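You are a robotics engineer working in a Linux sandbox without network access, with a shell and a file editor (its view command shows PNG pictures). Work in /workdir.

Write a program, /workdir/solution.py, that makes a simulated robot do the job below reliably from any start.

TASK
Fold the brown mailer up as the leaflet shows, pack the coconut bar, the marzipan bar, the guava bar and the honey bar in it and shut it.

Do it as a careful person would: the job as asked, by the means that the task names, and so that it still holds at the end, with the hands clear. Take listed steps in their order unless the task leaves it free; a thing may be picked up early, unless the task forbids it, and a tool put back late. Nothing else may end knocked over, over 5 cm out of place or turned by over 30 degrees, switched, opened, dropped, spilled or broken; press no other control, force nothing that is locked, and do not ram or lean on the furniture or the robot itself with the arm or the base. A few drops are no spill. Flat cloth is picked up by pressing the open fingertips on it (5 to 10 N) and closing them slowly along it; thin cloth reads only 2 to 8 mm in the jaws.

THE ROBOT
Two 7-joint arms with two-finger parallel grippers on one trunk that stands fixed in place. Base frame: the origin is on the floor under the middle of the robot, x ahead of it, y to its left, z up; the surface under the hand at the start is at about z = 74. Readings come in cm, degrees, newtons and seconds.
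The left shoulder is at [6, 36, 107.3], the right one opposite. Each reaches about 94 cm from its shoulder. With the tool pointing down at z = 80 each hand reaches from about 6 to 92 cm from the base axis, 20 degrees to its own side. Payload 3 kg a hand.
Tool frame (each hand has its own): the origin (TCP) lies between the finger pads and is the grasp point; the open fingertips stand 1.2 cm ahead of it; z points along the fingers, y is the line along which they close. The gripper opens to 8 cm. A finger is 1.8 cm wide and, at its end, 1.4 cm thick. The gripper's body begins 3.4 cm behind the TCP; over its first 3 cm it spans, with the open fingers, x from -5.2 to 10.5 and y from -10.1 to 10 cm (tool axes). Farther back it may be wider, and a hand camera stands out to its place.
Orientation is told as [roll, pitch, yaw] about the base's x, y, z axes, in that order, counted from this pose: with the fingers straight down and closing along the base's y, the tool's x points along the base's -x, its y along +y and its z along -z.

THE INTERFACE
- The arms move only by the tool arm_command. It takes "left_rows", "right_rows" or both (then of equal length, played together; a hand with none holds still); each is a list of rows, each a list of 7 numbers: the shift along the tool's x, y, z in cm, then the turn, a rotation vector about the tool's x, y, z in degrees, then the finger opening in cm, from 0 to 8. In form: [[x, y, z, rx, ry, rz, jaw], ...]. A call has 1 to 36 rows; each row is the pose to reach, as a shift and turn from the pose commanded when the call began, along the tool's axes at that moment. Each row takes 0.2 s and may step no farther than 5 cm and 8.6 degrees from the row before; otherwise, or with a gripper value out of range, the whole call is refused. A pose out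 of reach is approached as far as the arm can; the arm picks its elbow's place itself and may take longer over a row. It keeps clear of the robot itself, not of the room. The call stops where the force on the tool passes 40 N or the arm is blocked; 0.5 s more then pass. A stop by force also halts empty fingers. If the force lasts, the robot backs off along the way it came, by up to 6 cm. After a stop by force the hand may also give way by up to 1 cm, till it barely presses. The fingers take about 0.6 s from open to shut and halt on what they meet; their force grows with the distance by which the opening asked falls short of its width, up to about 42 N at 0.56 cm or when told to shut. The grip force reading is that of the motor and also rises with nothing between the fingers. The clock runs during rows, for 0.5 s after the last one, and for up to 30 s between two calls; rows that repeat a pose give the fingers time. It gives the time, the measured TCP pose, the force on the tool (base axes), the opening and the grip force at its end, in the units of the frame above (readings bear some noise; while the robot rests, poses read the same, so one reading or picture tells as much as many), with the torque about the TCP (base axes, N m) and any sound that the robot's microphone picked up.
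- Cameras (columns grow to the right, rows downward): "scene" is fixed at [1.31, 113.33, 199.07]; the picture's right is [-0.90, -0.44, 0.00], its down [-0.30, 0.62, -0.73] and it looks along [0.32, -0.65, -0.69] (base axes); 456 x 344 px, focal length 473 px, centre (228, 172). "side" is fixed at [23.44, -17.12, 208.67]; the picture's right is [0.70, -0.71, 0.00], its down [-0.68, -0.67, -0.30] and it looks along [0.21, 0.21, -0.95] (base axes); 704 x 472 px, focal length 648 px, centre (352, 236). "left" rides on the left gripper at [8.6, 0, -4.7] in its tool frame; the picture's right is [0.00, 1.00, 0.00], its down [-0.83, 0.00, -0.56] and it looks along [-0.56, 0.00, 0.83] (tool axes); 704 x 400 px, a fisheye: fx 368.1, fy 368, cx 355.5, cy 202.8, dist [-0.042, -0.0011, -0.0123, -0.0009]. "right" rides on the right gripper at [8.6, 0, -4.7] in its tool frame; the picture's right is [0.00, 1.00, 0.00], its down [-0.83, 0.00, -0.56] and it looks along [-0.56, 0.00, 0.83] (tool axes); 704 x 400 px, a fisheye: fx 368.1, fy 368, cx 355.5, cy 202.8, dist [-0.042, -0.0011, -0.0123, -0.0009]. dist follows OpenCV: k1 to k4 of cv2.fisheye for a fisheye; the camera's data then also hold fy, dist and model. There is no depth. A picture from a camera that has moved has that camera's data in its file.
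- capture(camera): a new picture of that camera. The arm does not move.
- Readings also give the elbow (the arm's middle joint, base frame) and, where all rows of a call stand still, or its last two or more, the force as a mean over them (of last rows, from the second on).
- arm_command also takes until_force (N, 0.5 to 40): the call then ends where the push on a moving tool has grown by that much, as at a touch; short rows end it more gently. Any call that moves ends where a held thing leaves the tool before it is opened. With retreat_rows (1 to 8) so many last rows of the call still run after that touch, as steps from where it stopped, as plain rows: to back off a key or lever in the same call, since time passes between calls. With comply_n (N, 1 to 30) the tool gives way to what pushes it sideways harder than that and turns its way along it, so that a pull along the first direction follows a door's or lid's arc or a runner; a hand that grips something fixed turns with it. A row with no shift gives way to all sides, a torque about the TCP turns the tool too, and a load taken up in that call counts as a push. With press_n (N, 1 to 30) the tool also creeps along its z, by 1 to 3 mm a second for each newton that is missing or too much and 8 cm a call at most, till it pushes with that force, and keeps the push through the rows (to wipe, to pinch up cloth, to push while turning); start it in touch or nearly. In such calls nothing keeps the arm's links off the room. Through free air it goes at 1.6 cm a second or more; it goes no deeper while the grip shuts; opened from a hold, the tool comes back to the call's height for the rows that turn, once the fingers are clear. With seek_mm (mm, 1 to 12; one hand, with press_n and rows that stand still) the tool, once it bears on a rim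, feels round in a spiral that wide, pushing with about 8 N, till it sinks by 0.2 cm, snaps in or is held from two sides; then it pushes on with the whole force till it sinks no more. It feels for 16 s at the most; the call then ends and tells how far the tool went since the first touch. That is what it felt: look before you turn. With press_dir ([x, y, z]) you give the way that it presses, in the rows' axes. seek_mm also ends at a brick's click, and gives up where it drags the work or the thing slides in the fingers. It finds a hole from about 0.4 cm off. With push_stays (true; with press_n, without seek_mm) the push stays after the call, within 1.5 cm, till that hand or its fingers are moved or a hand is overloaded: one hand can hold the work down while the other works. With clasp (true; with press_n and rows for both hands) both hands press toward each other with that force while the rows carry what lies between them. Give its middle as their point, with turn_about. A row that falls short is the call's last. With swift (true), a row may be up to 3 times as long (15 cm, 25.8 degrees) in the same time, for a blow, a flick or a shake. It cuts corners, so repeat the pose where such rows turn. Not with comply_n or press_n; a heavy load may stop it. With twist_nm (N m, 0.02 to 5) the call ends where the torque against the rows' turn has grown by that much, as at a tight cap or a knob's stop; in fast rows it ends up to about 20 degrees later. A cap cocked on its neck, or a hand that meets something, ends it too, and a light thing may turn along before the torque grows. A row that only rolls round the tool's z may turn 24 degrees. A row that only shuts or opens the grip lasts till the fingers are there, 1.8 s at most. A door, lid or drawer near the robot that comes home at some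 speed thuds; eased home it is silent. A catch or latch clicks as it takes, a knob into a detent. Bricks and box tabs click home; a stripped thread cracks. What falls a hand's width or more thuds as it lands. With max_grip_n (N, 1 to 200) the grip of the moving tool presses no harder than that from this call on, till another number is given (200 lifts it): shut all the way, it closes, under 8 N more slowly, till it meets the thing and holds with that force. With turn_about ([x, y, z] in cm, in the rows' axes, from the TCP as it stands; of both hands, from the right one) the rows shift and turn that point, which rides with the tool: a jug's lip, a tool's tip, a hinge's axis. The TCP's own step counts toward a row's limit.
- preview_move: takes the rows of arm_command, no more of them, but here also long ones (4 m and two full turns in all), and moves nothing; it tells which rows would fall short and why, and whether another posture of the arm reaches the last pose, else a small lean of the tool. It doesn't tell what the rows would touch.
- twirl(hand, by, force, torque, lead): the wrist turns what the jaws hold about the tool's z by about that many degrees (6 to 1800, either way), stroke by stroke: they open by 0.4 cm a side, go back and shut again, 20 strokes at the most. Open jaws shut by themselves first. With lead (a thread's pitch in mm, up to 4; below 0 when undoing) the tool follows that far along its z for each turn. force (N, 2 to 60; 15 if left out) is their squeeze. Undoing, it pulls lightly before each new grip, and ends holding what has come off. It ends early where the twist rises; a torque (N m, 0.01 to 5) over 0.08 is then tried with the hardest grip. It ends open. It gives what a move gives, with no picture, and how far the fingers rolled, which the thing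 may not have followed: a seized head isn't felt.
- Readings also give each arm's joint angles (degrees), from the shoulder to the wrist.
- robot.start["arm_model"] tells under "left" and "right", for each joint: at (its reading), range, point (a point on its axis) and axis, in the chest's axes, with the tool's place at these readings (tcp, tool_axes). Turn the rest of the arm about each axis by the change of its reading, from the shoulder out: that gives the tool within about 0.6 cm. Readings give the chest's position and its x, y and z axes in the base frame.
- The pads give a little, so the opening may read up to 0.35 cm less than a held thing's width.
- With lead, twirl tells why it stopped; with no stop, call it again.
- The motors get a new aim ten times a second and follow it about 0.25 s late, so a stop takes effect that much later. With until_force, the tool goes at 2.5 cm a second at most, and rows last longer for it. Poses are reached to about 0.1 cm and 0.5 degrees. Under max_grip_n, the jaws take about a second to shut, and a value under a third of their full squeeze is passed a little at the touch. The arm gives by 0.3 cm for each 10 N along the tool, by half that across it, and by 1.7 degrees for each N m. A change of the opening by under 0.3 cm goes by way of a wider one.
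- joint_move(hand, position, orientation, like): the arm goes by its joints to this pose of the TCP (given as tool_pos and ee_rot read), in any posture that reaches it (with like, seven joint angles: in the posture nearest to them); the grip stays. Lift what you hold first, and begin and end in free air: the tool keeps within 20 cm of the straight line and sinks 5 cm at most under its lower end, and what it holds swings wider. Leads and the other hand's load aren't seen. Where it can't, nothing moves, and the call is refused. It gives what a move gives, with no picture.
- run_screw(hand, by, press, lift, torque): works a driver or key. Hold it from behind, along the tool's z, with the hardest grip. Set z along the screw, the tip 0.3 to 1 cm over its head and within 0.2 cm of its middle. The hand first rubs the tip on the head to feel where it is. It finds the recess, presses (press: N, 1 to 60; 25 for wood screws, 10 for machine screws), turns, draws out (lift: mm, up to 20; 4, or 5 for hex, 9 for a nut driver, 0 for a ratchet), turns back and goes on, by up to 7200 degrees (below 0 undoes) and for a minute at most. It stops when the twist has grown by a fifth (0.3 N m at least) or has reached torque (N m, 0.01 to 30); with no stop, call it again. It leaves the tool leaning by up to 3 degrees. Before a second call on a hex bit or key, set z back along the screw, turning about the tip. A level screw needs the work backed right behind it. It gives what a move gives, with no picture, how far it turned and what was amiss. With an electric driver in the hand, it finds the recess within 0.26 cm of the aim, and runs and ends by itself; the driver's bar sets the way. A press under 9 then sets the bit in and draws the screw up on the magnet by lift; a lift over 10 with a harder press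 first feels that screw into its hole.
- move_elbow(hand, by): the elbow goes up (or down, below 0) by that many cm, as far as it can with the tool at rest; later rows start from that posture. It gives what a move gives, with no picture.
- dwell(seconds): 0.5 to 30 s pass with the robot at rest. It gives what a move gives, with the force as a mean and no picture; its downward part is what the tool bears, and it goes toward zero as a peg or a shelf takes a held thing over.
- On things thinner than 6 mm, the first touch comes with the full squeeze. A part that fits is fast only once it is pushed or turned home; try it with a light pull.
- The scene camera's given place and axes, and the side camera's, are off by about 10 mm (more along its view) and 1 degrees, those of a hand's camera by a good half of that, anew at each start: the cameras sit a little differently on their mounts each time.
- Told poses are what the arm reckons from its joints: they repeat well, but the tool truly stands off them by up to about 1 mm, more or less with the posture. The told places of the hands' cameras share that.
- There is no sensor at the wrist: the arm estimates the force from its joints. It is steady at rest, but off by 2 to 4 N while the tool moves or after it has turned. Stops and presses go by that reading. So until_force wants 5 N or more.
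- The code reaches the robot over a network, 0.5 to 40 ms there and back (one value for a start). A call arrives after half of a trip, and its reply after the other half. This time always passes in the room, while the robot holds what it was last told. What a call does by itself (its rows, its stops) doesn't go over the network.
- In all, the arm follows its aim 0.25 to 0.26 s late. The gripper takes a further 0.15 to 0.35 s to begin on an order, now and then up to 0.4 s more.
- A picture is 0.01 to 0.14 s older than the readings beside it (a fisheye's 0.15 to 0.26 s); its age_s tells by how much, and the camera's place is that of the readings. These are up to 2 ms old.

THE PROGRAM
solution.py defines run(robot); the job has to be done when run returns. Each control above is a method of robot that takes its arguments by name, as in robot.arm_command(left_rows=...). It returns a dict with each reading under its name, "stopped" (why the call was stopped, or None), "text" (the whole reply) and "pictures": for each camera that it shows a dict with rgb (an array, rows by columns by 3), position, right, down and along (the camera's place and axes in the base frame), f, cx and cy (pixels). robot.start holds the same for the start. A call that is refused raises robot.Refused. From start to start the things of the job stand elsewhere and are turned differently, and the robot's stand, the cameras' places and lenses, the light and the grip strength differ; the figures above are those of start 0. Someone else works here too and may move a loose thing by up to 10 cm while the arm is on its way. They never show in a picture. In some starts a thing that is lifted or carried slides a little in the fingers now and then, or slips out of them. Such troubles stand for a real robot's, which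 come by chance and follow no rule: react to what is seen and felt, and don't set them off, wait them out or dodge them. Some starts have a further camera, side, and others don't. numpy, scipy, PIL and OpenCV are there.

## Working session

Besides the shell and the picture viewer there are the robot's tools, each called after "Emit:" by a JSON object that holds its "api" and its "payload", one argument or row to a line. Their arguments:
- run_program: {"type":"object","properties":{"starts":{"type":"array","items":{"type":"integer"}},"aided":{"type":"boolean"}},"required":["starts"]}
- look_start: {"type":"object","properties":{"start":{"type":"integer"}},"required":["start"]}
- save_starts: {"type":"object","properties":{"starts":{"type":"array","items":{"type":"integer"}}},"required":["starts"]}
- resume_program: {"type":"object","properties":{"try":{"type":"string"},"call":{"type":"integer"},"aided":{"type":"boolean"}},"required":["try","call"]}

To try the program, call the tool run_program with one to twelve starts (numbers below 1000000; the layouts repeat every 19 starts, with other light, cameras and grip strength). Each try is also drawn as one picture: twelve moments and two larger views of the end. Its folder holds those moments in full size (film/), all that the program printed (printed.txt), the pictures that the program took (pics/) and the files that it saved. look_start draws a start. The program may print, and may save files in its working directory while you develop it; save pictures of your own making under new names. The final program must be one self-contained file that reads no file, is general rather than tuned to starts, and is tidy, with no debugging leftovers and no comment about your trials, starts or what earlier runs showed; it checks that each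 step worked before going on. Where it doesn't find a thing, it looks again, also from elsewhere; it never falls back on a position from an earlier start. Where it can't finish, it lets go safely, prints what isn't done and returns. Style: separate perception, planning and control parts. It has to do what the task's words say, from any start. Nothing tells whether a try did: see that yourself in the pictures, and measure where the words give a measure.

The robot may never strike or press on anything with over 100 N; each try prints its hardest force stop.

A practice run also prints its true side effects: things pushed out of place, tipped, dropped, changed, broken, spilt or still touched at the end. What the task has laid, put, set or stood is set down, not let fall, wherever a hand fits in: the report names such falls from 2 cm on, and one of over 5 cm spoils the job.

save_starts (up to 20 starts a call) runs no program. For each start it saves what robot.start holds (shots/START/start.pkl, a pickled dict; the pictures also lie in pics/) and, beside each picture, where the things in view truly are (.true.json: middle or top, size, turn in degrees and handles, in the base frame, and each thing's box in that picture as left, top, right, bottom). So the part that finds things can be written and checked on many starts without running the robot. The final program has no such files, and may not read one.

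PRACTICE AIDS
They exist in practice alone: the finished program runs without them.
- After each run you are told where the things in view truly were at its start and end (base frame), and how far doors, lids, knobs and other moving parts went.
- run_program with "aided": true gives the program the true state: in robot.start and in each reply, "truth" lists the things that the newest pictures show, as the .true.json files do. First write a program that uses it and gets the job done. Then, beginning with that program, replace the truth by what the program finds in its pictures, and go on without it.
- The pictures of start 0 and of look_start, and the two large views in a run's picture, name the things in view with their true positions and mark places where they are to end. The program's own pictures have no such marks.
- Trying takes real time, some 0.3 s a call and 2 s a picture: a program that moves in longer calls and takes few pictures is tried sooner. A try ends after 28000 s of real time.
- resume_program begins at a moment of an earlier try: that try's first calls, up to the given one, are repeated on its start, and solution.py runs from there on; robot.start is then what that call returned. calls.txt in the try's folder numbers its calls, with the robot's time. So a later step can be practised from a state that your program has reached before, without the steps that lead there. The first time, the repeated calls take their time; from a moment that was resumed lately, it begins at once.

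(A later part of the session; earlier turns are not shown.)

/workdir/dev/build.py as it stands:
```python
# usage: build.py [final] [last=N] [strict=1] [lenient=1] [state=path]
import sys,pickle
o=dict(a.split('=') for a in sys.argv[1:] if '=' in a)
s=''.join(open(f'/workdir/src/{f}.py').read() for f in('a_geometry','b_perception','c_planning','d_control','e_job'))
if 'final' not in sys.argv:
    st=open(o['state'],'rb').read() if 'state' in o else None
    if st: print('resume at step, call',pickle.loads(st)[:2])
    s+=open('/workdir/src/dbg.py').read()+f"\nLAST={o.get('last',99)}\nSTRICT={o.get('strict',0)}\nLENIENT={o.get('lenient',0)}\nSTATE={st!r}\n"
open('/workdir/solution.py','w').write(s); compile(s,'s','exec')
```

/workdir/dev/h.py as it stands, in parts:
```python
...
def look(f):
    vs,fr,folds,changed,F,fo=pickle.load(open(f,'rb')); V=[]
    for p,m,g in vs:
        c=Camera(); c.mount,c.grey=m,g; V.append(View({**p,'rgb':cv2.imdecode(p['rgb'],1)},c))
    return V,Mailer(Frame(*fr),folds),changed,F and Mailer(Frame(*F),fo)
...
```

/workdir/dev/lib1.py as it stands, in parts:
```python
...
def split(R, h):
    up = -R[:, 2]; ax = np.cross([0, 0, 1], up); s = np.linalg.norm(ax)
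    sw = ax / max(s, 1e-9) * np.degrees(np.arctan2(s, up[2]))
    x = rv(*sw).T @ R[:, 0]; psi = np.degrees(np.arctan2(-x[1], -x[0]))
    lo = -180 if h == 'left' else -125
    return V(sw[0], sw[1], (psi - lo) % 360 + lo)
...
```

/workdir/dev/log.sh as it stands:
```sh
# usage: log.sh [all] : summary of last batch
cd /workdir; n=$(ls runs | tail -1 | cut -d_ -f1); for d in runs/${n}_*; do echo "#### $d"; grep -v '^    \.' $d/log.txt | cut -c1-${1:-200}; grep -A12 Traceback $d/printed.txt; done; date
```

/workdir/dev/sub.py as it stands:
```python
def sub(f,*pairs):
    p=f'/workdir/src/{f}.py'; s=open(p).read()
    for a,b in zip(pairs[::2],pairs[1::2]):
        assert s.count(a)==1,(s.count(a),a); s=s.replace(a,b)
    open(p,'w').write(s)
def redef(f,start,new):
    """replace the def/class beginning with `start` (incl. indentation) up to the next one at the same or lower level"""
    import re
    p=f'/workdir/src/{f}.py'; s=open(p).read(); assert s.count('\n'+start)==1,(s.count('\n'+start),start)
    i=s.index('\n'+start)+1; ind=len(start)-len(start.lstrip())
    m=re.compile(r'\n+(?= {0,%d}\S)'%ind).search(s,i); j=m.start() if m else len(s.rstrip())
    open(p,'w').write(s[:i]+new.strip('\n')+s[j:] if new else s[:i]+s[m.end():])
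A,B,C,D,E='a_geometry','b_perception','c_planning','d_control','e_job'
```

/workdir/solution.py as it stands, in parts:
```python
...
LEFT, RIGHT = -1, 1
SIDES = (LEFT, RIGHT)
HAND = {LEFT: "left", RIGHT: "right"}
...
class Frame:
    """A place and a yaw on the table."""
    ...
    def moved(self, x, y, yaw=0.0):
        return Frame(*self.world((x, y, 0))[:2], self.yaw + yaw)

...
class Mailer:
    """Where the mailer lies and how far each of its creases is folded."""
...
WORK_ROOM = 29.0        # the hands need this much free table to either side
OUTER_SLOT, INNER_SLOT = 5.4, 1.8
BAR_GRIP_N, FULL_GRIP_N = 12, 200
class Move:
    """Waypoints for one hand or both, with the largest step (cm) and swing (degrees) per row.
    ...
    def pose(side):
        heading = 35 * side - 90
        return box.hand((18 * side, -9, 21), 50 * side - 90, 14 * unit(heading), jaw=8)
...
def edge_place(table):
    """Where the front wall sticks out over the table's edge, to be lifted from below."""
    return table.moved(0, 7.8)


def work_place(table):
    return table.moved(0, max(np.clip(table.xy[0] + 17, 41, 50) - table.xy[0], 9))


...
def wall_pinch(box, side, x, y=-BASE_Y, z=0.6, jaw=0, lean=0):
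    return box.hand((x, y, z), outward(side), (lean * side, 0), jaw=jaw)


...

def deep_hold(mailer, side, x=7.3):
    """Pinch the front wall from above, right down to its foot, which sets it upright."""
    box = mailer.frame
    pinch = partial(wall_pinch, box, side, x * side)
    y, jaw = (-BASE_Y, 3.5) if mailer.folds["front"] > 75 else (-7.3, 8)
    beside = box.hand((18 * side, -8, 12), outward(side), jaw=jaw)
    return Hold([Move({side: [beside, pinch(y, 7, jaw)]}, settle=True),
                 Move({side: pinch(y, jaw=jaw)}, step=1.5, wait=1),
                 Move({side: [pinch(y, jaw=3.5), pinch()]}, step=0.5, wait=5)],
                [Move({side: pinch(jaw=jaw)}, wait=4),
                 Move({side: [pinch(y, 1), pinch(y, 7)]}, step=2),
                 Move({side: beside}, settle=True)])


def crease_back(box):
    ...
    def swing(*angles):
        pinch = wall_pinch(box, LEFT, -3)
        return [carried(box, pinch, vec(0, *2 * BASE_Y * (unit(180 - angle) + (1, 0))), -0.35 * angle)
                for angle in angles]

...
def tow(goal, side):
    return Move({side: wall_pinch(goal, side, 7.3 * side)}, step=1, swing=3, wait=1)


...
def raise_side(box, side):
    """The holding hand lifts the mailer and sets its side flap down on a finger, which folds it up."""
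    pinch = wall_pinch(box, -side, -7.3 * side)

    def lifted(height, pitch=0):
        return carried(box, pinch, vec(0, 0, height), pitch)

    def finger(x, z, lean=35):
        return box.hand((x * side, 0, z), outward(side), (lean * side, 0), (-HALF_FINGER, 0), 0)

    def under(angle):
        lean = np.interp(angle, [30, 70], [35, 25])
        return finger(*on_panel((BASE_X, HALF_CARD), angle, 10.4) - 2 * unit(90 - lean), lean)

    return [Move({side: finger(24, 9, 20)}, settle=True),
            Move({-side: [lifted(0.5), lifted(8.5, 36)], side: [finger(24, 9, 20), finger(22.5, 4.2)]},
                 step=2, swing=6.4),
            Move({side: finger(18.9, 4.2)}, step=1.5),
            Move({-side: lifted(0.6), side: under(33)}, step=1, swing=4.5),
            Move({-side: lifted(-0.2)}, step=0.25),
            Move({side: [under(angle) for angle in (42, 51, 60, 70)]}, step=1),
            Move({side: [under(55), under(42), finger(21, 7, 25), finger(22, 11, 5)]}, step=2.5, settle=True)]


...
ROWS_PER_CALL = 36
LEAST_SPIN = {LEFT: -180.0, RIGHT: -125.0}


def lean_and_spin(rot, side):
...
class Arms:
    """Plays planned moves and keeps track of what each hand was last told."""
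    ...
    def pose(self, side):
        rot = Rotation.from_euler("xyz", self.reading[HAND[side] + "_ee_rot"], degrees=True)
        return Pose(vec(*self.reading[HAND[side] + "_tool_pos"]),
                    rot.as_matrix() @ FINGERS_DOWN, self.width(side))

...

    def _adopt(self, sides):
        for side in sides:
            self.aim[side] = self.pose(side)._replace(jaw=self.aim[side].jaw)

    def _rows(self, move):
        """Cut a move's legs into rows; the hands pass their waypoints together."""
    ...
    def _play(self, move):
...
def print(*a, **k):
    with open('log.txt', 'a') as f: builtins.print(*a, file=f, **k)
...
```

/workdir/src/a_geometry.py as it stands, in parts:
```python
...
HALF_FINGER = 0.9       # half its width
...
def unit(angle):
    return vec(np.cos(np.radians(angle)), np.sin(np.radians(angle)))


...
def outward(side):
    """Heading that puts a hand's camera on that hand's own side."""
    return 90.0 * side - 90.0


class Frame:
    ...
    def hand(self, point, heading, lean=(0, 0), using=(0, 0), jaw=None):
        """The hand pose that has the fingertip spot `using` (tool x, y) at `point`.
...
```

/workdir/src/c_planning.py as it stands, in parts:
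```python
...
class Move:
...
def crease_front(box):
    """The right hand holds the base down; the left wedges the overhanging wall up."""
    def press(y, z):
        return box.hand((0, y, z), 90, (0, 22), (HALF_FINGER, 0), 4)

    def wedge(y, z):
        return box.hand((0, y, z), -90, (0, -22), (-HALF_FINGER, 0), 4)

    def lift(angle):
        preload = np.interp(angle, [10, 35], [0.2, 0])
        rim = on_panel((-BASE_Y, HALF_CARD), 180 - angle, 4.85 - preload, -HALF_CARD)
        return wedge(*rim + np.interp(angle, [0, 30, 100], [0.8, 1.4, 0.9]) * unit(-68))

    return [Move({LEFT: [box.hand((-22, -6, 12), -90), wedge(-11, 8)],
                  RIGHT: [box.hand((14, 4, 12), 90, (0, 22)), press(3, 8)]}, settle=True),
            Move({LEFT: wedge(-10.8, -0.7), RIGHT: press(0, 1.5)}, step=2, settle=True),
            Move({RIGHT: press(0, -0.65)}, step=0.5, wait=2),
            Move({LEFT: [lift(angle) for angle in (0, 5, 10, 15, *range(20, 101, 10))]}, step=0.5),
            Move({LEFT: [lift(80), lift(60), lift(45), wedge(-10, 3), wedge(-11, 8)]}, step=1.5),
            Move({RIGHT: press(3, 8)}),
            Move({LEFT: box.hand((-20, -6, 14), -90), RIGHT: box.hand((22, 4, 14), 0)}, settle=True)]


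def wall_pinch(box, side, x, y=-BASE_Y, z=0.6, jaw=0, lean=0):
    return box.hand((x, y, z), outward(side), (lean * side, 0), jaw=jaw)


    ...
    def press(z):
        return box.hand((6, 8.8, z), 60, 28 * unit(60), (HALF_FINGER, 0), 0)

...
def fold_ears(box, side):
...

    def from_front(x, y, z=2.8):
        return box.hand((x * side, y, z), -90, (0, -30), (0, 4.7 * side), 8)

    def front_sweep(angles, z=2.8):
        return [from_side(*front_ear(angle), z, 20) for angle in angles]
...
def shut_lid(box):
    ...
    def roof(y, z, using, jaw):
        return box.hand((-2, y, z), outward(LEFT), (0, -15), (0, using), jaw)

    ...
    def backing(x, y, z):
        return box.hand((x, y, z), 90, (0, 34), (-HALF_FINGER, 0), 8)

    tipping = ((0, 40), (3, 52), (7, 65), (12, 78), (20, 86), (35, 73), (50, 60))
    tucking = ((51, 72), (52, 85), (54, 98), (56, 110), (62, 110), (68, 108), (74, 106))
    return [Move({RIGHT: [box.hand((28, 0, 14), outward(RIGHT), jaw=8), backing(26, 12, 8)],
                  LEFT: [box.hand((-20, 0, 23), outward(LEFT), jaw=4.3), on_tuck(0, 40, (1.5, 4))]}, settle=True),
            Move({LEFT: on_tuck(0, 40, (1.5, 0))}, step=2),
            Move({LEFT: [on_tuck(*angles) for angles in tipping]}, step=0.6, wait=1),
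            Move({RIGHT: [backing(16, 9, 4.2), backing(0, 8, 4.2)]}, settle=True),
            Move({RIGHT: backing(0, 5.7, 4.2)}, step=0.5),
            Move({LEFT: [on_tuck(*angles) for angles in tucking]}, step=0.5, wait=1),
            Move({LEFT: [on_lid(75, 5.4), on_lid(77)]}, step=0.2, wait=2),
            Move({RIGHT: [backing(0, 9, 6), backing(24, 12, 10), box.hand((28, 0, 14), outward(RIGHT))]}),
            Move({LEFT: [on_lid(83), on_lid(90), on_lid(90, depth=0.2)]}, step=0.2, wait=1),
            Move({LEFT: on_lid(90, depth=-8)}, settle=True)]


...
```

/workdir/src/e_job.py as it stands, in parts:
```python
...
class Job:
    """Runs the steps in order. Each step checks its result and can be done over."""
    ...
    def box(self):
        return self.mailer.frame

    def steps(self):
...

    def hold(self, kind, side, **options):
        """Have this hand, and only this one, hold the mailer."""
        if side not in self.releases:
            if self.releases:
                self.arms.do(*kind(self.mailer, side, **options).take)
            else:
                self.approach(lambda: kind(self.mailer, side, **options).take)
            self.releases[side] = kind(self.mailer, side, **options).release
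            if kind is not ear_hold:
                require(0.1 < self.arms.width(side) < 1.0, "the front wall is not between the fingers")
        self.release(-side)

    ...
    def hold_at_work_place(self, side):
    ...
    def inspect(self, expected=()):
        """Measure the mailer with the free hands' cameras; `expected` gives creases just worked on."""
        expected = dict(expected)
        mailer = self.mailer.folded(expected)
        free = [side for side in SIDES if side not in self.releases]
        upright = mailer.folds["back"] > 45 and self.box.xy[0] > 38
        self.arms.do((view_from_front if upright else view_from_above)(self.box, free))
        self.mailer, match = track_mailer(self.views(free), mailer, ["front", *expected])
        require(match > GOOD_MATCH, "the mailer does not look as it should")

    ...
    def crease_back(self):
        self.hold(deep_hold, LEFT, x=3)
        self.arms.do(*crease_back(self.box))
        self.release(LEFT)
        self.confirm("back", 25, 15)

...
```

View /workdir/v/o.png

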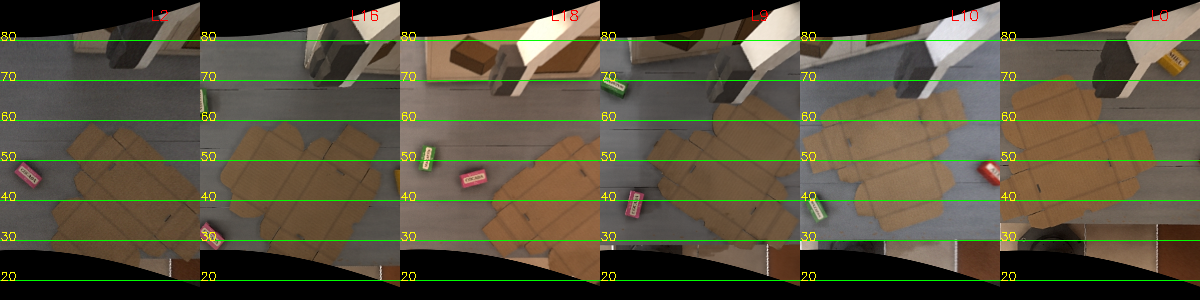

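```bash
cd /workdir
python3 - <<'EOF'
exec(open('/workdir/dev/sub.py').read())
sub(D,'''LEAST_SPIN = {LEFT: -180.0, RIGHT: -125.0}
''','''LEAST_SPIN = {LEFT: -180.0, RIGHT: -125.0}
POSTURE = [0.0, 0.0, 20.0, 140.0, 0.0, 50.0]
''','''    def _adopt(self''','''    def straighten(self, *sides):
        """Rows let the elbows drift; bring them back, with the hands in free air."""
        for side in sides:
            place, angles, joints = ([float(value) for value in self.reading[f"{HAND[side]}_{name}"]]
                                     for name in ("tool_pos", "ee_rot", "joint angles"))
            try:
                self.reading = self.robot.joint_move(hand=HAND[side], position=place, orientation=angles,
                                                     like=POSTURE + joints[6:])
            except self.robot.Refused:
                continue
            self._adopt([side])

    def _adopt(self''')
sub(E,'''(self.box, free))
''','''(self.box, free))
        self.arms.straighten(*free)
''','''        self.hold(deep_hold, LEFT, x=3)
''','''        self.hold_at_work_place(LEFT)
''')
sub(C,'wall_pinch(box, LEFT, -3)','wall_pinch(box, LEFT, -PINCH_X)','-0.35 * angle','-0.22 * angle','def deep_hold(mailer, side, x=7.3)','def deep_hold(mailer, side)','box, side, x * side)\n    y, jaw','box, side, PINCH_X * side)\n    y, jaw',
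 'side, 7.3 * side','side, PINCH_X * side','-side, -7.3 * side','-side, -PINCH_X * side','OUTER_SLOT, INNER_SLOT =','PINCH_X = 7.3           # where the front wall is held\nOUTER_SLOT, INNER_SLOT =',
 'np.clip(table.xy[0] + 17, 41, 50)','np.clip(table.xy[0] + 19, 42, 48)','return table.moved(0, 7.8)','return table.moved(np.clip(31 - table.xy[0], 0, 8), 7.8)')
s=open('/workdir/src/e_job.py').read().replace(', **options',''); open('/workdir/src/e_job.py','w').write(s)
EOF
cat > dev/reh.py <<'EOF'
def run(robot):
    global TABLE_Z, require
    TABLE_Z=77.; require=lambda *a:None
    k=int(os.getcwd().split('start')[-1].split('_')[0])//19; edge,POSTURE[0],POSTURE[2]=VAR[k]; print(VAR[k])
    job=Job(robot); a=job.arms; job.table=Frame(edge,0,-90); job.mailer=Mailer(edge_place(job.table) if 2 in STEPS else work_place(job.table)); out=[]; cnt=[0]
    job.slide_to_edge=lambda:job.inspect(); job.approach=lambda plan:a.do(*plan()); job.views=lambda *a:[]
    globals()['track_mailer']=lambda v,m,c:(m,1)
    def margin():
        P={s:a.pose(s) for s in SIDES}; W={s:p.pos-20*p.rot[:,2] for s,p in P.items()}; d=W[1]-W[-1]
        if np.linalg.norm(d)>36: return 9
        d=P[-1].rot.T@d/np.linalg.norm(d); t=robot.preview_move(left_rows=[[*map(float,d*i),0,0,0,4] for i in range(1,7)])['text']
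        m=re.search(r'row (\d+): the arm would meet the other',t); return int(m.group(1))-1 if m else 9
    def do(*moves):
        for i,m in enumerate(moves):
            rows=a._rows(m); n=max(map(len,rows.values())); worst=9; bad=''; st=max(3,int(6/m.step)); st=min(st,20)
            for j in range(0,n,st):
                try: a._play(Move({s:r[j:j+st] for s,r in rows.items()}))
                except Trouble: pass
                x=re.search(r'(\w)\w+ hand out[^(]*\(row \d+: ([^)]*)',a.reading['text'])
                if x or a.reading['stopped']: bad=a.reading['stopped'] or x.group(1)+':'+x.group(2).replace('the arm would meet the','')[:34]
                worst=min(worst,margin())
            if worst<5 or bad: out.append(f'{cnt[0]}.{i}/{len(moves)}:{worst}'+(f'[{bad}]' if bad else ''))
        cnt[0]+=1; return True
    a.do=do
    for i,(t,step) in enumerate(job.steps()):
        if i in STEPS:
            out.clear(); cnt[0]=0; step(); print(i,t[:22],*out,'J3',*[round(a.reading[HAND[s]+'_joint angles'][2]) for s in SIDES])
EOF
python3 dev/build.py; cat dev/reh.py >> solution.py; echo "VAR=[(23,0,20),(23,-40,50),(45,0,20)]; STEPS=[2,3,4,5,6,7,8,9,10,15,16,17,18]" >> solution.py
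```

```text
(no output)
```

Emit:
{"api": "run_program", "payload": {
  "starts": [3,22,41],
  "aided": true
}}

```text
start 3: the program ran to its end; ended at 595 s after 752 calls; force stops 0; side effects: none; picture: runs/056_start3/film.png
truly, at the start (base frame, cm): brown mailer middle [57.6, -8.7, 74.1], turned -105.0 degrees; coconut bar middle [52.0, 15.3, 74.8], turned -114.0 degrees; brown mailer inside top [58.0, -8.8, 74.3], turned -105.0 degrees; marzipan bar middle [60.6, 18.6, 74.8], turned -159.0 degrees; guava bar middle [61.3, -35.2, 74.8], turned -36.0 degrees; honey bar middle [74.5, -35.2, 74.8], turned 25.0 degrees; brown mailer right inner wall middle [52.8, -25.8, 74.1], turned to 0.0 degrees (shut 90.0, open 0.0); brown mailer right wall top middle [53.6, -23.2, 74.1], turned to 0.0 degrees (shut 90.0, open 0.0); brown mailer right back ear middle [61.7, -21.9, 74.1], turned to 0.0 degrees (shut 90.0, open 0.0); brown mailer right outer wall middle [54.3, -20.5, 74.1], turned to -0.0 degrees (shut 90.0, open 0.0); brown mailer right lid wing middle [69.4, -22.8, 74.1], turned to 0.0 degrees (shut 90.0, open 0.0); brown mailer left inner wall middle [62.3, 8.5, 74.1], turned to 0.0 degrees (shut 90.0, open 0.0); brown mailer right front ear middle [47.3, -18.0, 74.1], turned to -0.0 degrees (shut 90.0, open 0.0); brown mailer left wall top middle [61.6, 5.9, 74.1], turned to 0.0 degrees (shut 90.0, open 0.0); brown mailer left outer wall middle [60.9, 3.2, 74.1], turned to -0.0 degrees (shut 90.0, open 0.0); brown mailer left back ear middle [67.9, 0.6, 74.1], turned to 0.0 degrees (shut 90.0, open 0.0)
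truly, at the end (base frame, cm): brown mailer middle [57.6, -8.7, 74.1], turned -105.0 degrees; coconut bar middle [52.0, 15.3, 74.8], turned -114.0 degrees; brown mailer inside top [58.0, -8.8, 74.3], turned -105.0 degrees; marzipan bar middle [60.6, 18.6, 74.8], turned -159.0 degrees; guava bar middle [61.3, -35.2, 74.8], turned -36.0 degrees; honey bar middle [74.5, -35.2, 74.8], turned 25.0 degrees; brown mailer right front ear middle [47.3, -18.0, 74.1], turned to -0.0 degrees (shut 90.0, open 0.0); brown mailer front wall middle [50.3, -6.7, 74.1], turned to 0.0 degrees (shut 90.0, open 0.0); brown mailer right wall top middle [53.6, -23.2, 74.1], turned to 0.0 degrees (shut 90.0, open 0.0); brown mailer right inner wall middle [52.8, -25.8, 74.1], turned to 0.0 degrees (shut 90.0, open 0.0); brown mailer right outer wall middle [54.3, -20.5, 74.1], turned to -0.0 degrees (shut 90.0, open 0.0); brown mailer left front ear middle [53.5, 4.6, 74.1], turned to -0.0 degrees (shut 90.0, open 0.0); brown mailer right back ear middle [61.7, -21.9, 74.1], turned to 0.0 degrees (shut 90.0, open 0.0); brown mailer left inner wall middle [62.3, 8.5, 74.1], turned to 0.0 degrees (shut 90.0, open 0.0); brown mailer left wall top middle [61.6, 5.9, 74.1], turned to 0.0 degrees (shut 90.0, open 0.0); brown mailer left outer wall middle [60.9, 3.2, 74.1], turned to -0.0 degrees (shut 90.0, open 0.0)
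truly, parts that move: brown mailer right inner wall turns from 90 (shut) to 0 (open) degrees: 0 at the start, 0 to 0 on the way, 0 at the end; brown mailer right wall top turns from 90 (shut) to 0 (open) degrees: 0 at the start, 0 to 0 on the way, 0 at the end; brown mailer right back ear turns from 90 (shut) to 0 (open) degrees: 0 at the start, 0 to 0 on the way, 0 at the end; brown mailer right outer wall turns from 90 (shut) to 0 (open) degrees: -0 at the start, -0 to -0 on the way, -0 at the end; brown mailer right lid wing turns from 90 (shut) to 0 (open) degrees: 0 at the start, 0 to 0 on the way, 0 at the end; brown mailer left inner wall turns from 90 (shut) to 0 (open) degrees: 0 at the start, 0 to 0 on the way, 0 at the end; brown mailer right front ear turns from 90 (shut) to 0 (open) degrees: -0 at the start, -0 to -0 on the way, -0 at the end; brown mailer left wall top turns from 90 (shut) to 0 (open) degrees: 0 at the start, 0 to 0 on the way, 0 at the end

start 22: the program ran to its end; ended at 609 s after 753 calls; force stops 0; side effects: none; picture: runs/056_start22/film.png
truly, at the start (base frame, cm): brown mailer middle [57.6, -8.7, 74.1], turned -105.0 degrees; coconut bar middle [52.0, 15.3, 74.8], turned -114.0 degrees; brown mailer inside top [58.0, -8.8, 74.3], turned -105.0 degrees; marzipan bar middle [60.6, 18.6, 74.8], turned -159.0 degrees; guava bar middle [61.3, -35.2, 74.8], turned -36.0 degrees; honey bar middle [74.5, -35.2, 74.8], turned 25.0 degrees; brown mailer left front ear middle [53.5, 4.6, 74.1], turned to -0.0 degrees (shut 90.0, open 0.0); brown mailer left inner wall middle [62.3, 8.5, 74.1], turned to 0.0 degrees (shut 90.0, open 0.0); brown mailer left wall top middle [61.6, 5.9, 74.1], turned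 to 0.0 degrees (shut 90.0, open 0.0); brown mailer right inner wall middle [52.8, -25.8, 74.1], turned to 0.0 degrees (shut 90.0, open 0.0); brown mailer left outer wall middle [60.9, 3.2, 74.1], turned to -0.0 degrees (shut 90.0, open 0.0); brown mailer right wall top middle [53.6, -23.2, 74.1], turned to 0.0 degrees (shut 90.0, open 0.0); brown mailer right outer wall middle [54.3, -20.5, 74.1], turned to -0.0 degrees (shut 90.0, open 0.0); brown mailer right front ear middle [47.3, -18.0, 74.1], turned to -0.0 degrees (shut 90.0, open 0.0); brown mailer left back ear middle [67.9, 0.6, 74.1], turned to 0.0 degrees (shut 90.0, open 0.0); brown mailer right back ear middle [61.7, -21.9, 74.1], turned to 0.0 degrees (shut 90.0, open 0.0)
truly, at the end (base frame, cm): brown mailer middle [57.6, -8.7, 74.1], turned -105.0 degrees; coconut bar middle [52.0, 15.3, 74.8], turned -114.0 degrees; brown mailer inside top [58.0, -8.8, 74.3], turned -105.0 degrees; marzipan bar middle [60.6, 18.6, 74.8], turned -159.0 degrees; guava bar middle [61.3, -35.2, 74.8], turned -36.0 degrees; honey bar middle [74.5, -35.2, 74.8], turned 25.0 degrees; brown mailer right front ear middle [47.3, -18.0, 74.1], turned to -0.0 degrees (shut 90.0, open 0.0); brown mailer front wall middle [50.3, -6.7, 74.1], turned to 0.0 degrees (shut 90.0, open 0.0); brown mailer right wall top middle [53.6, -23.2, 74.1], turned to 0.0 degrees (shut 90.0, open 0.0); brown mailer right inner wall middle [52.8, -25.8, 74.1], turned to 0.0 degrees (shut 90.0, open 0.0); brown mailer right outer wall middle [54.3, -20.5, 74.1], turned to -0.0 degrees (shut 90.0, open 0.0); brown mailer left front ear middle [53.5, 4.6, 74.1], turned to -0.0 degrees (shut 90.0, open 0.0); brown mailer right back ear middle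 [61.7, -21.9, 74.1], turned to 0.0 degrees (shut 90.0, open 0.0); brown mailer left inner wall middle [62.3, 8.5, 74.1], turned to 0.0 degrees (shut 90.0, open 0.0); brown mailer left wall top middle [61.6, 5.9, 74.1], turned to 0.0 degrees (shut 90.0, open 0.0); brown mailer left outer wall middle [60.9, 3.2, 74.1], turned to -0.0 degrees (shut 90.0, open 0.0)
truly, parts that move: brown mailer left front ear turns from 90 (shut) to 0 (open) degrees: -0 at the start, -0 to -0 on the way, -0 at the end; brown mailer left inner wall turns from 90 (shut) to 0 (open) degrees: 0 at the start, 0 to 0 on the way, 0 at the end; brown mailer left wall top turns from 90 (shut) to 0 (open) degrees: 0 at the start, 0 to 0 on the way, 0 at the end; brown mailer right inner wall turns from 90 (shut) to 0 (open) degrees: 0 at the start, 0 to 0 on the way, 0 at the end; brown mailer left outer wall turns from 90 (shut) to 0 (open) degrees: -0 at the start, -0 to -0 on the way, -0 at the end; brown mailer right wall top turns from 90 (shut) to 0 (open) degrees: 0 at the start, 0 to 0 on the way, 0 at the end; brown mailer right outer wall turns from 90 (shut) to 0 (open) degrees: -0 at the start, -0 to -0 on the way, -0 at the end; brown mailer right front ear turns from 90 (shut) to 0 (open) degrees: -0 at the start, -0 to -0 on the way, -0 at the end

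start 41: the program ran to its end; ended at 582 s after 739 calls; force stops 0; side effects: none; picture: runs/056_start41/film.png
truly, at the start (base frame, cm): brown mailer middle [57.6, -8.7, 74.1], turned -105.0 degrees; coconut bar middle [52.0, 15.3, 74.8], turned -114.0 degrees; brown mailer inside top [58.0, -8.8, 74.3], turned -105.0 degrees; marzipan bar middle [60.6, 18.6, 74.8], turned -159.0 degrees; guava bar middle [61.2, -35.2, 74.8], turned -37.0 degrees; honey bar middle [74.5, -35.2, 74.8], turned 25.0 degrees; brown mailer left inner wall middle [62.3, 8.5, 74.1], turned to 0.0 degrees (shut 90.0, open 0.0); brown mailer left wall top middle [61.6, 5.9, 74.1], turned to 0.0 degrees (shut 90.0, open 0.0); brown mailer left outer wall middle [60.9, 3.2, 74.1], turned to -0.0 degrees (shut 90.0, open 0.0); brown mailer left front ear middle [53.5, 4.6, 74.1], turned to -0.0 degrees (shut 90.0, open 0.0); brown mailer left back ear middle [67.9, 0.6, 74.1], turned to 0.0 degrees (shut 90.0, open 0.0); brown mailer front wall middle [50.3, -6.7, 74.1], turned to 0.0 degrees (shut 90.0, open 0.0); brown mailer right inner wall middle [52.8, -25.8, 74.1], turned to 0.0 degrees (shut 90.0, open 0.0); brown mailer left lid wing middle [75.0, -2.7, 74.1], turned to 0.0 degrees (shut 90.0, open 0.0); brown mailer right wall top middle [53.6, -23.2, 74.1], turned to 0.0 degrees (shut 90.0, open 0.0); brown mailer back wall middle [64.9, -10.7, 74.1], turned to -0.0 degrees (shut 90.0, open 0.0)
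truly, at the end (base frame, cm): brown mailer middle [57.6, -8.7, 74.1], turned -105.0 degrees; coconut bar middle [52.0, 15.3, 74.8], turned -114.0 degrees; brown mailer inside top [58.0, -8.8, 74.3], turned -105.0 degrees; marzipan bar middle [60.6, 18.6, 74.8], turned -159.0 degrees; guava bar middle [61.2, -35.2, 74.8], turned -37.0 degrees; honey bar middle [74.5, -35.2, 74.8], turned 25.0 degrees; brown mailer right front ear middle [47.3, -18.0, 74.1], turned to -0.0 degrees (shut 90.0, open 0.0); brown mailer right outer wall middle [54.3, -20.5, 74.1], turned to -0.0 degrees (shut 90.0, open 0.0); brown mailer right wall top middle [53.6, -23.2, 74.1], turned to 0.0 degrees (shut 90.0, open 0.0); brown mailer right inner wall middle [52.8, -25.8, 74.1], turned to 0.0 degrees (shut 90.0, open 0.0); brown mailer front wall middle [50.3, -6.7, 74.1], turned to 0.0 degrees (shut 90.0, open 0.0); brown mailer left front ear middle [53.5, 4.6, 74.1], turned to -0.0 degrees (shut 90.0, open 0.0); brown mailer right back ear middle [61.6, -22.0, 74.1], turned to 0.0 degrees (shut 90.0, open 0.0); brown mailer left inner wall middle [62.3, 8.5, 74.1], turned to 0.0 degrees (shut 90.0, open 0.0); brown mailer left wall top middle [61.6, 5.9, 74.1], turned to 0.0 degrees (shut 90.0, open 0.0); brown mailer back wall middle [64.9, -10.7, 74.1], turned to -0.0 degrees (shut 90.0, open 0.0)
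truly, parts that move: brown mailer left inner wall turns from 90 (shut) to 0 (open) degrees: 0 at the start, 0 to 0 on the way, 0 at the end; brown mailer left wall top turns from 90 (shut) to 0 (open) degrees: 0 at the start, 0 to 0 on the way, 0 at the end; brown mailer left outer wall turns from 90 (shut) to 0 (open) degrees: -0 at the start, -0 to -0 on the way, -0 at the end; brown mailer left front ear turns from 90 (shut) to 0 (open) degrees: -0 at the start, -0 to -0 on the way, -0 at the end; brown mailer left back ear turns from 90 (shut) to 0 (open) degrees: 0 at the start, 0 to 0 on the way, 0 at the end; brown mailer front wall turns from 90 (shut) to 0 (open) degrees: 0 at the start, 0 to 0 on the way, 0 at the end; brown mailer right inner wall turns from 90 (shut) to 0 (open) degrees: 0 at the start, 0 to 0 on the way, 0 at the end; brown mailer left lid wing turns from 90 (shut) to 0 (open) degrees: 0 at the start, 0 to 0 on the way, 0 at the end
```

```bash
cd /workdir && sh dev/log.sh 330
```

```text
#### runs/056_start22
(23, -40, 50)
2 crease the front wall 1.3/7:0 1.4/7:4 J3 54 28
3 crease the back wall J3 52 51
4 raise the back wall J3 32 31
5 fold the ears on the r 2.1/7:3 2.5/7:0 2.6/7:5[r:joint 5, 6 at its end (1 is at the] 3.0/1:9[r:joint 5, 6 at its end (1 is at the] J3 26 72
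6 raise the flap on the  J3 23 39
7 fold the ears on the l 2.5/7:0 2.6/7:9[l:joint 5, 6 at its end (1 is at the] 3.0/1:9[l:joint 5, 6 at its end (1 is at the] J3 71 34
8 raise the flap on the  J3 32 31
9 lock the right wall J3 38 32
10 lock the left wall 2.1/15:4 2.2/15:2 2.3/15:3 J3 32 26
15 fold the tuck flap J3 42 32
16 fold the right wing J3 42 32
17 fold the left wing 4.0/1:2 J3 32 107
18 shut the lid 1.0/2:2 1.1/2:3 3.3/10:3 3.4/10:0 J3 32 32
#### runs/056_start3
(23, 0, 20)
2 crease the front wall 1.3/7:1 J3 26 -3
3 crease the back wall 4.2/7:4 J3 17 17
4 raise the back wall J3 21 21
5 fold the ears on the r 2.1/7:3 2.5/7:0 2.6/7:4[r:joint 5, 6 at its end (1 is at the] 3.0/1:9[r:joint 5, 6 at its end (1 is at the] J3 15 72
6 raise the flap on the  J3 13 21
7 fold the ears on the l 2.5/7:0 2.6/7:9[l:joint 5, 6 at its end (1 is at the] 3.0/1:9[l:joint 5, 6 at its end (1 is at the] J3 71 16
8 raise the flap on the  J3 20 14
9 lock the right wall J3 29 19
10 lock the left wall 2.1/15:4 2.2/15:2 2.3/15:3 J3 20 14
15 fold the tuck flap J3 42 25
16 fold the right wing J3 42 25
17 fold the left wing 4.0/1:2 J3 20 107
18 shut the lid 1.0/2:2 1.1/2:4 3.3/10:3 3.4/10:0 J3 22 20
#### runs/056_start41
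(45, 0, 20)
2 crease the front wall 1.3/7:0[l: other arm; short by 0.4 cm and 0.] 1.4/7:4 J3 4 4
3 crease the back wall J3 11 9
4 raise the back wall J3 11 13
5 fold the ears on the r 2.5/7:2[stopped in row 6 (left hand): the arm was blocked (arm near the other arm); the commanded pose is now the measured one] J3 8 -4
6 raise the flap on the  J3 8 13
7 fold the ears on the l 0.2/3:4 1.0/3:4 J3 -4 10
8 raise the flap on the  J3 13 9
9 lock the right wall J3 21 13
10 lock the left wall 2.1/15:4 2.2/15:2 2.3/15:3 J3 5 10
15 fold the tuck flap J3 -5 13
16 fold the right wing J3 -5 14
17 fold the left wing J3 6 32
18 shut the lid 3.3/10:4 3.4/10:0 3.5/10:4 J3 12 12
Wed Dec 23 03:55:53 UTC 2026
```

```bash
cd /workdir
python3 - <<'EOF'
exec(open('/workdir/dev/sub.py').read())
sub(D,'''            try:
                self.reading = self.robot.joint_move''','''            if abs(joints[2] - POSTURE[2]) < 15 and joints[5] > 0:
                continue
            try:
                self.reading = self.robot.joint_move''')
sub(C,'''    def wedge(y, z):
        return box.hand((0, y, z), -90, (0, -22), (-HALF_FINGER, 0), 4)
''','''    def wedge(y, z, lean=22):
        return box.hand((0, y, z), -90, (0, -lean), (-HALF_FINGER, 0), 4)
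''','''        preload = np.interp(angle, [10, 35], [0.2, 0])
''','''        preload, lean = np.interp(angle, [10, 35], [0.2, 0]), np.interp(angle, [50, 100], [22, 30])
''','* unit(-68))','* unit(lean - 90), lean)',
'return box.hand((0, y, z), 90, (0, 22), (HALF_FINGER, 0), 4)','return box.hand((0, y, z), 90, (0, 26), (HALF_FINGER, 0), 4)','press(0, -0.65)','press(0, -0.55)',
'z=0.6, jaw=0, lean=0)','z=0.65, jaw=0, lean=5)','PINCH_X = 7.3','PINCH_X = 7.2',
'''    def from_front(x, y, z=2.8):
        return box.hand((x * side, y, z), -90, (0, -30), (0, 4.7 * side), 8)
''','''    def from_front(x, y, z=2.8):
        lean = side * np.interp(x, [6, 10], [8, 0]), -np.interp(x, [7, 14], [30, 15])
        return box.hand((x * side, y, z), -90, lean, (0, 4.7 * side), 8)
''','outward(LEFT), (0, -15), (0, using)','outward(LEFT), (-6, -15), (0, using)','backing(0, 8, 4.2)','backing(1.5, 8, 4.2)','backing(0, 5.7, 4.2)','backing(1.5, 5.7, 4.2)','backing(0, 9, 6)','backing(1.5, 9, 6)')
EOF
python3 dev/build.py last=10 strict=1
```

```text
(no output)
```

Emit:
{"api": "run_program", "payload": {
  "starts": [0,16],
  "aided": true
}}

```text
start 0: the program ran to its end; ended at 106 s after 61 calls; force stops 1, the hardest at 40 N; side effects: parcel is still touched; picture: runs/057_start0/film.png
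truly, at the start (base frame, cm): brown mailer middle [46.9, 6.9, 74.1], turned -70.0 degrees; coconut bar middle [59.1, 29.3, 74.8], turned 174.0 degrees; brown mailer inside top [47.3, 7.1, 74.3], turned -70.0 degrees; marzipan bar middle [47.0, 33.0, 74.8], turned 114.0 degrees; guava bar middle [51.0, -27.0, 74.8], turned 122.0 degrees; honey bar middle [74.7, -16.6, 74.8], turned -131.0 degrees; brown mailer left back ear middle [49.8, 20.5, 74.1], turned to 0.0 degrees (shut 90.0, open 0.0); brown mailer left lid wing middle [57.5, 22.0, 74.1], turned to 0.0 degrees (shut 90.0, open 0.0); brown mailer left inner wall middle [40.7, 23.6, 74.1], turned to 0.0 degrees (shut 90.0, open 0.0); brown mailer left wall top middle [41.6, 21.1, 74.1], turned to 0.0 degrees (shut 90.0, open 0.0); brown mailer left outer wall middle [42.6, 18.5, 74.1], turned to -0.0 degrees (shut 90.0, open 0.0); brown mailer right inner wall middle [53.1, -9.7, 74.1], turned to 0.0 degrees (shut 90.0, open 0.0); brown mailer right wall top middle [52.2, -7.2, 74.1], turned to 0.0 degrees (shut 90.0, open 0.0); brown mailer left front ear middle [35.8, 15.3, 74.1], turned to -0.0 degrees (shut 90.0, open 0.0); brown mailer back wall middle [54.0, 9.6, 74.1], turned to -0.0 degrees (shut 90.0, open 0.0); brown mailer lid middle [61.0, 12.2, 74.1], turned to -0.0 degrees (shut 90.0, open 0.0)
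truly, at the end (base frame, cm): brown mailer middle [42.7, -0.1, 74.1], turned -90.0 degrees; coconut bar middle [58.5, 33.5, 74.8], turned -179.0 degrees; brown mailer inside top [43.1, -0.1, 74.3], turned -90.0 degrees; marzipan bar middle [47.0, 33.0, 74.8], turned 114.0 degrees; guava bar middle [51.4, -32.5, 74.8], turned 0.0 degrees; honey bar middle [63.1, -32.5, 74.8], turned 180.0 degrees; brown mailer front wall middle [35.1, 0.0, 74.2], turned to 1.1 degrees (shut 90.0, open 0.0); brown mailer back wall middle [50.3, -0.1, 74.1], turned to -0.0 degrees (shut 90.0, open 0.0); brown mailer right front ear middle [35.2, -11.8, 74.2], turned to 0.0 degrees (shut 90.0, open 0.0); brown mailer left front ear middle [35.2, 11.7, 74.2], turned to 0.0 degrees (shut 90.0, open 0.0); brown mailer left outer wall middle [42.7, 12.2, 74.2], turned to 0.0 degrees (shut 90.0, open 0.0); brown mailer right outer wall middle [42.7, -12.4, 74.2], turned to 0.1 degrees (shut 90.0, open 0.0); brown mailer left back ear middle [50.2, 11.6, 74.2], turned to 0.0 degrees (shut 90.0, open 0.0); brown mailer right back ear middle [50.1, -11.8, 74.2], turned to 0.0 degrees (shut 90.0, open 0.0); brown mailer left wall top middle [42.7, 15.0, 74.2], turned to 0.3 degrees (shut 90.0, open 0.0); brown mailer right wall top middle [42.7, -15.1, 74.2], turned to 0.3 degrees (shut 90.0, open 0.0)
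truly, parts that move: brown mailer left back ear turns from 90 (shut) to 0 (open) degrees: 0 at the start, 0 to 0 on the way, 0 at the end; brown mailer left lid wing turns from 90 (shut) to 0 (open) degrees: 0 at the start, 0 to 0 on the way, 0 at the end; brown mailer left inner wall turns from 90 (shut) to 0 (open) degrees: 0 at the start, 0 to 0 on the way, -0 at the end; brown mailer left wall top turns from 90 (shut) to 0 (open) degrees: 0 at the start, 0 to 0.3 on the way, 0.3 at the end; brown mailer left outer wall turns from 90 (shut) to 0 (open) degrees: -0 at the start, -0 to -0 on the way, 0 at the end; brown mailer right inner wall turns from 90 (shut) to 0 (open) degrees: 0 at the start, 0 to 0 on the way, -0 at the end; brown mailer right wall top turns from 90 (shut) to 0 (open) degrees: 0 at the start, 0 to 0.3 on the way, 0.3 at the end; brown mailer left front ear turns from 90 (shut) to 0 (open) degrees: -0 at the start, -0 to -0 on the way, 0 at the end

start 16: the program ran to its end; ended at 290 s after 157 calls; force stops 3, the hardest at 40 N; side effects: parcel front is still touched; picture: runs/057_start16/film.png
truly, at the start (base frame, cm): brown mailer middle [39.9, -3.6, 74.1], turned -33.0 degrees; coconut bar middle [32.7, 22.7, 74.8], turned -132.0 degrees; brown mailer inside top [40.1, -3.3, 74.3], turned -33.0 degrees; marzipan bar middle [64.5, 25.0, 74.8], turned -175.0 degrees; guava bar middle [45.0, -50.2, 74.8], turned -98.0 degrees; honey bar middle [45.5, -23.9, 74.8], turned 11.0 degrees; brown mailer right front ear middle [45.8, -16.2, 74.1], turned to -0.0 degrees (shut 90.0, open 0.0); brown mailer right inner wall middle [54.9, -13.2, 74.1], turned to 0.0 degrees (shut 90.0, open 0.0); brown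 mailer right wall top middle [52.6, -11.8, 74.1], turned to 0.0 degrees (shut 90.0, open 0.0); brown mailer right outer wall middle [50.3, -10.3, 74.1], turned to -0.0 degrees (shut 90.0, open 0.0); brown mailer tuck flap middle [51.8, 15.0, 74.1], turned to -0.0 degrees (shut 90.0, open 0.0); brown mailer lid middle [48.0, 9.0, 74.1], turned to -0.0 degrees (shut 90.0, open 0.0); brown mailer front wall middle [35.8, -10.0, 74.1], turned to 0.0 degrees (shut 90.0, open 0.0); brown mailer left lid wing middle [39.3, 14.7, 74.1], turned to 0.0 degrees (shut 90.0, open 0.0); brown mailer right lid wing middle [56.9, 3.5, 74.1], turned to 0.0 degrees (shut 90.0, open 0.0); brown mailer back wall middle [44.0, 2.8, 74.1], turned to -0.0 degrees (shut 90.0, open 0.0)
truly, at the end (base frame, cm): brown mailer middle [44.3, 3.0, 76.5], turned -82.0 degrees; coconut bar middle [40.0, 32.9, 74.8], turned 0.0 degrees; brown mailer inside top [44.7, 3.1, 76.6], turned -82.0 degrees; marzipan bar middle [60.2, 33.0, 74.8], turned -180.0 degrees; guava bar middle [45.0, -50.2, 74.8], turned -98.0 degrees; honey bar middle [44.0, -33.0, 74.8], turned -1.0 degrees; brown mailer right front ear middle [40.2, -9.6, 76.8], turned to -16.7 degrees (shut 90.0, open 0.0); brown mailer left front ear middle [37.6, 13.1, 81.5], turned to 0.1 degrees (shut 90.0, open 0.0); brown mailer right outer wall middle [46.1, -8.9, 75.0], turned to 22.2 degrees (shut 90.0, open 0.0); brown mailer front wall middle [39.2, 1.7, 79.3], turned to 83.3 degrees (shut 90.0, open 0.0); brown mailer right wall top middle [46.5, -11.6, 75.5], turned to 2.3 degrees (shut 90.0, open 0.0); brown mailer left outer wall middle [42.6, 15.0, 79.0], turned to -0.0 degrees (shut 90.0, open 0.0); brown mailer right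 back ear middle [50.7, -6.9, 77.0], turned to 64.1 degrees (shut 90.0, open 0.0); brown mailer left wall top middle [42.2, 17.7, 79.6], turned to -0.4 degrees (shut 90.0, open 0.0); brown mailer right inner wall middle [47.0, -14.2, 76.1], turned to 1.3 degrees (shut 90.0, open 0.0); brown mailer left inner wall middle [41.8, 20.3, 80.1], turned to 0.4 degrees (shut 90.0, open 0.0)
truly, parts that move: brown mailer right front ear turns from 90 (shut) to 0 (open) degrees: -0 at the start, -28.2 to 1.3 on the way, -16.7 at the end; brown mailer right inner wall turns from 90 (shut) to 0 (open) degrees: 0 at the start, 0 to 12.4 on the way, 1.3 at the end; brown mailer right wall top turns from 90 (shut) to 0 (open) degrees: 0 at the start, 0 to 15.2 on the way, 2.3 at the end; brown mailer right outer wall turns from 90 (shut) to 0 (open) degrees: -0 at the start, -0.1 to 57.7 on the way, 22.2 at the end; brown mailer tuck flap turns from 90 (shut) to 0 (open) degrees: -0 at the start, -0 to -0 on the way, -0 at the end; brown mailer lid turns from 90 (shut) to 0 (open) degrees: -0 at the start, -0.3 to 9.6 on the way, -0.3 at the end; brown mailer front wall turns from 90 (shut) to 0 (open) degrees: 0 at the start, 0 to 101 on the way, 83.3 at the end; brown mailer left lid wing turns from 90 (shut) to 0 (open) degrees: 0 at the start, -0.3 to 0.2 on the way, -0.3 at the end
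```

```bash
cd /workdir && sh dev/log.sh 200
```

```text
#### runs/057_start0
== 0 find the mailer and the bars call 0 t=0
  table [34.7,0.3,-89.5] box [46.9,7.0,-69.7]
== 1 make room on the table call 9 t=9
== 2 crease the front wall call 39 t=69
  look 44 q=0.96 0s moved [0.0,0.0,0.0] err [-0.0,0.0,-0.0] F=-1
  look 55 q=0.92 0s moved [0.4,-0.1,-0.5] err [0.0,-0.0,-0.0] F=-0
  !! 59 ['stopped in row 5 (right hand): the force on the tool passed its limit at 40 N']
TROUBLE the arm was stopped: stopped in row 5 (right hand): the force on the tool passed its limit
  folds
#### runs/057_start16
== 0 find the mailer and the bars call 0 t=0
  table [25.0,0.0,-90.0] box [39.9,-3.5,-32.7]
== 1 make room on the table call 9 t=8
== 2 crease the front wall call 39 t=69
  look 43 q=0.99 0s moved [-0.0,-0.0,0.0] err [-0.1,0.1,0.2] F=-0(0)
  !! 49 ['stopped in row 10 (right hand): the force on the tool passed its limit at 40 N']
  look 53 q=0.96 1s moved [2.7,1.7,39.3] err [-0.1,0.0,0.0] F=1(0)
  !! 59 ['stopped in row 19 (right hand): the force on the tool passed its limit at 40 N']
  look 64 q=0.96 1s moved [1.9,1.3,23.4] err [-0.2,-0.0,0.0] F=1(0)
  look 74 q=0.96 0s moved [0.1,0.2,0.3] err [-0.1,-0.0,-0.2] F=1(0)
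  look 84 q=0.92 0s moved [0.1,-0.3,-0.1] err [-0.1,-0.1,-0.1] F=1(0)
  look 94 q=0.90 0s moved [-0.1,0.3,0.1] err [-0.1,0.0,-0.0] F=49(49)
== 3 crease the back wall call 94 t=162
  look 102 q=0.76 0s moved [-0.2,0.5,1.0] err [-0.1,-0.1,-0.1] F=75(75)
  look 116 q=0.93 0s moved [-0.0,-0.0,-1.0] err [-0.1,-0.0,-0.0] F=49(49) B=21(22)
== 4 raise the back wall call 116 t=199
  look 125 q=0.94 1s moved [-0.1,-0.1,-0.5] err [-0.1,0.1,-0.0] F=48(49) B=66(22)
== 5 fold the ears on the right call 125 t=222
  look 140 q=0.77 0s moved [-0.4,0.5,0.7] err [-0.0,-0.0,-0.4] F=64(77) rfe=84(-7) rbe=85(128)
== 6 raise the flap on the right call 140 t=261
  look 149 q=0.76 0s moved [-0.4,0.4,1.9] err [-0.1,-0.1,0.4] F=64(89) rfe=84(-19) rbe=85(69) ro=26(26)
== 7 fold the ears on the left call 149 t=278
  !! 155 ['stopped in row 2 (left hand): the force on the tool passed its limit at 40 N']
TROUBLE the arm was stopped: stopped in row 2 (left hand): the force on the tool passed its limit 
  folds rfe=-17 rt=2 ro=22 F=83 B=57 rbe=64
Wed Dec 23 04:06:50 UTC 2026
```

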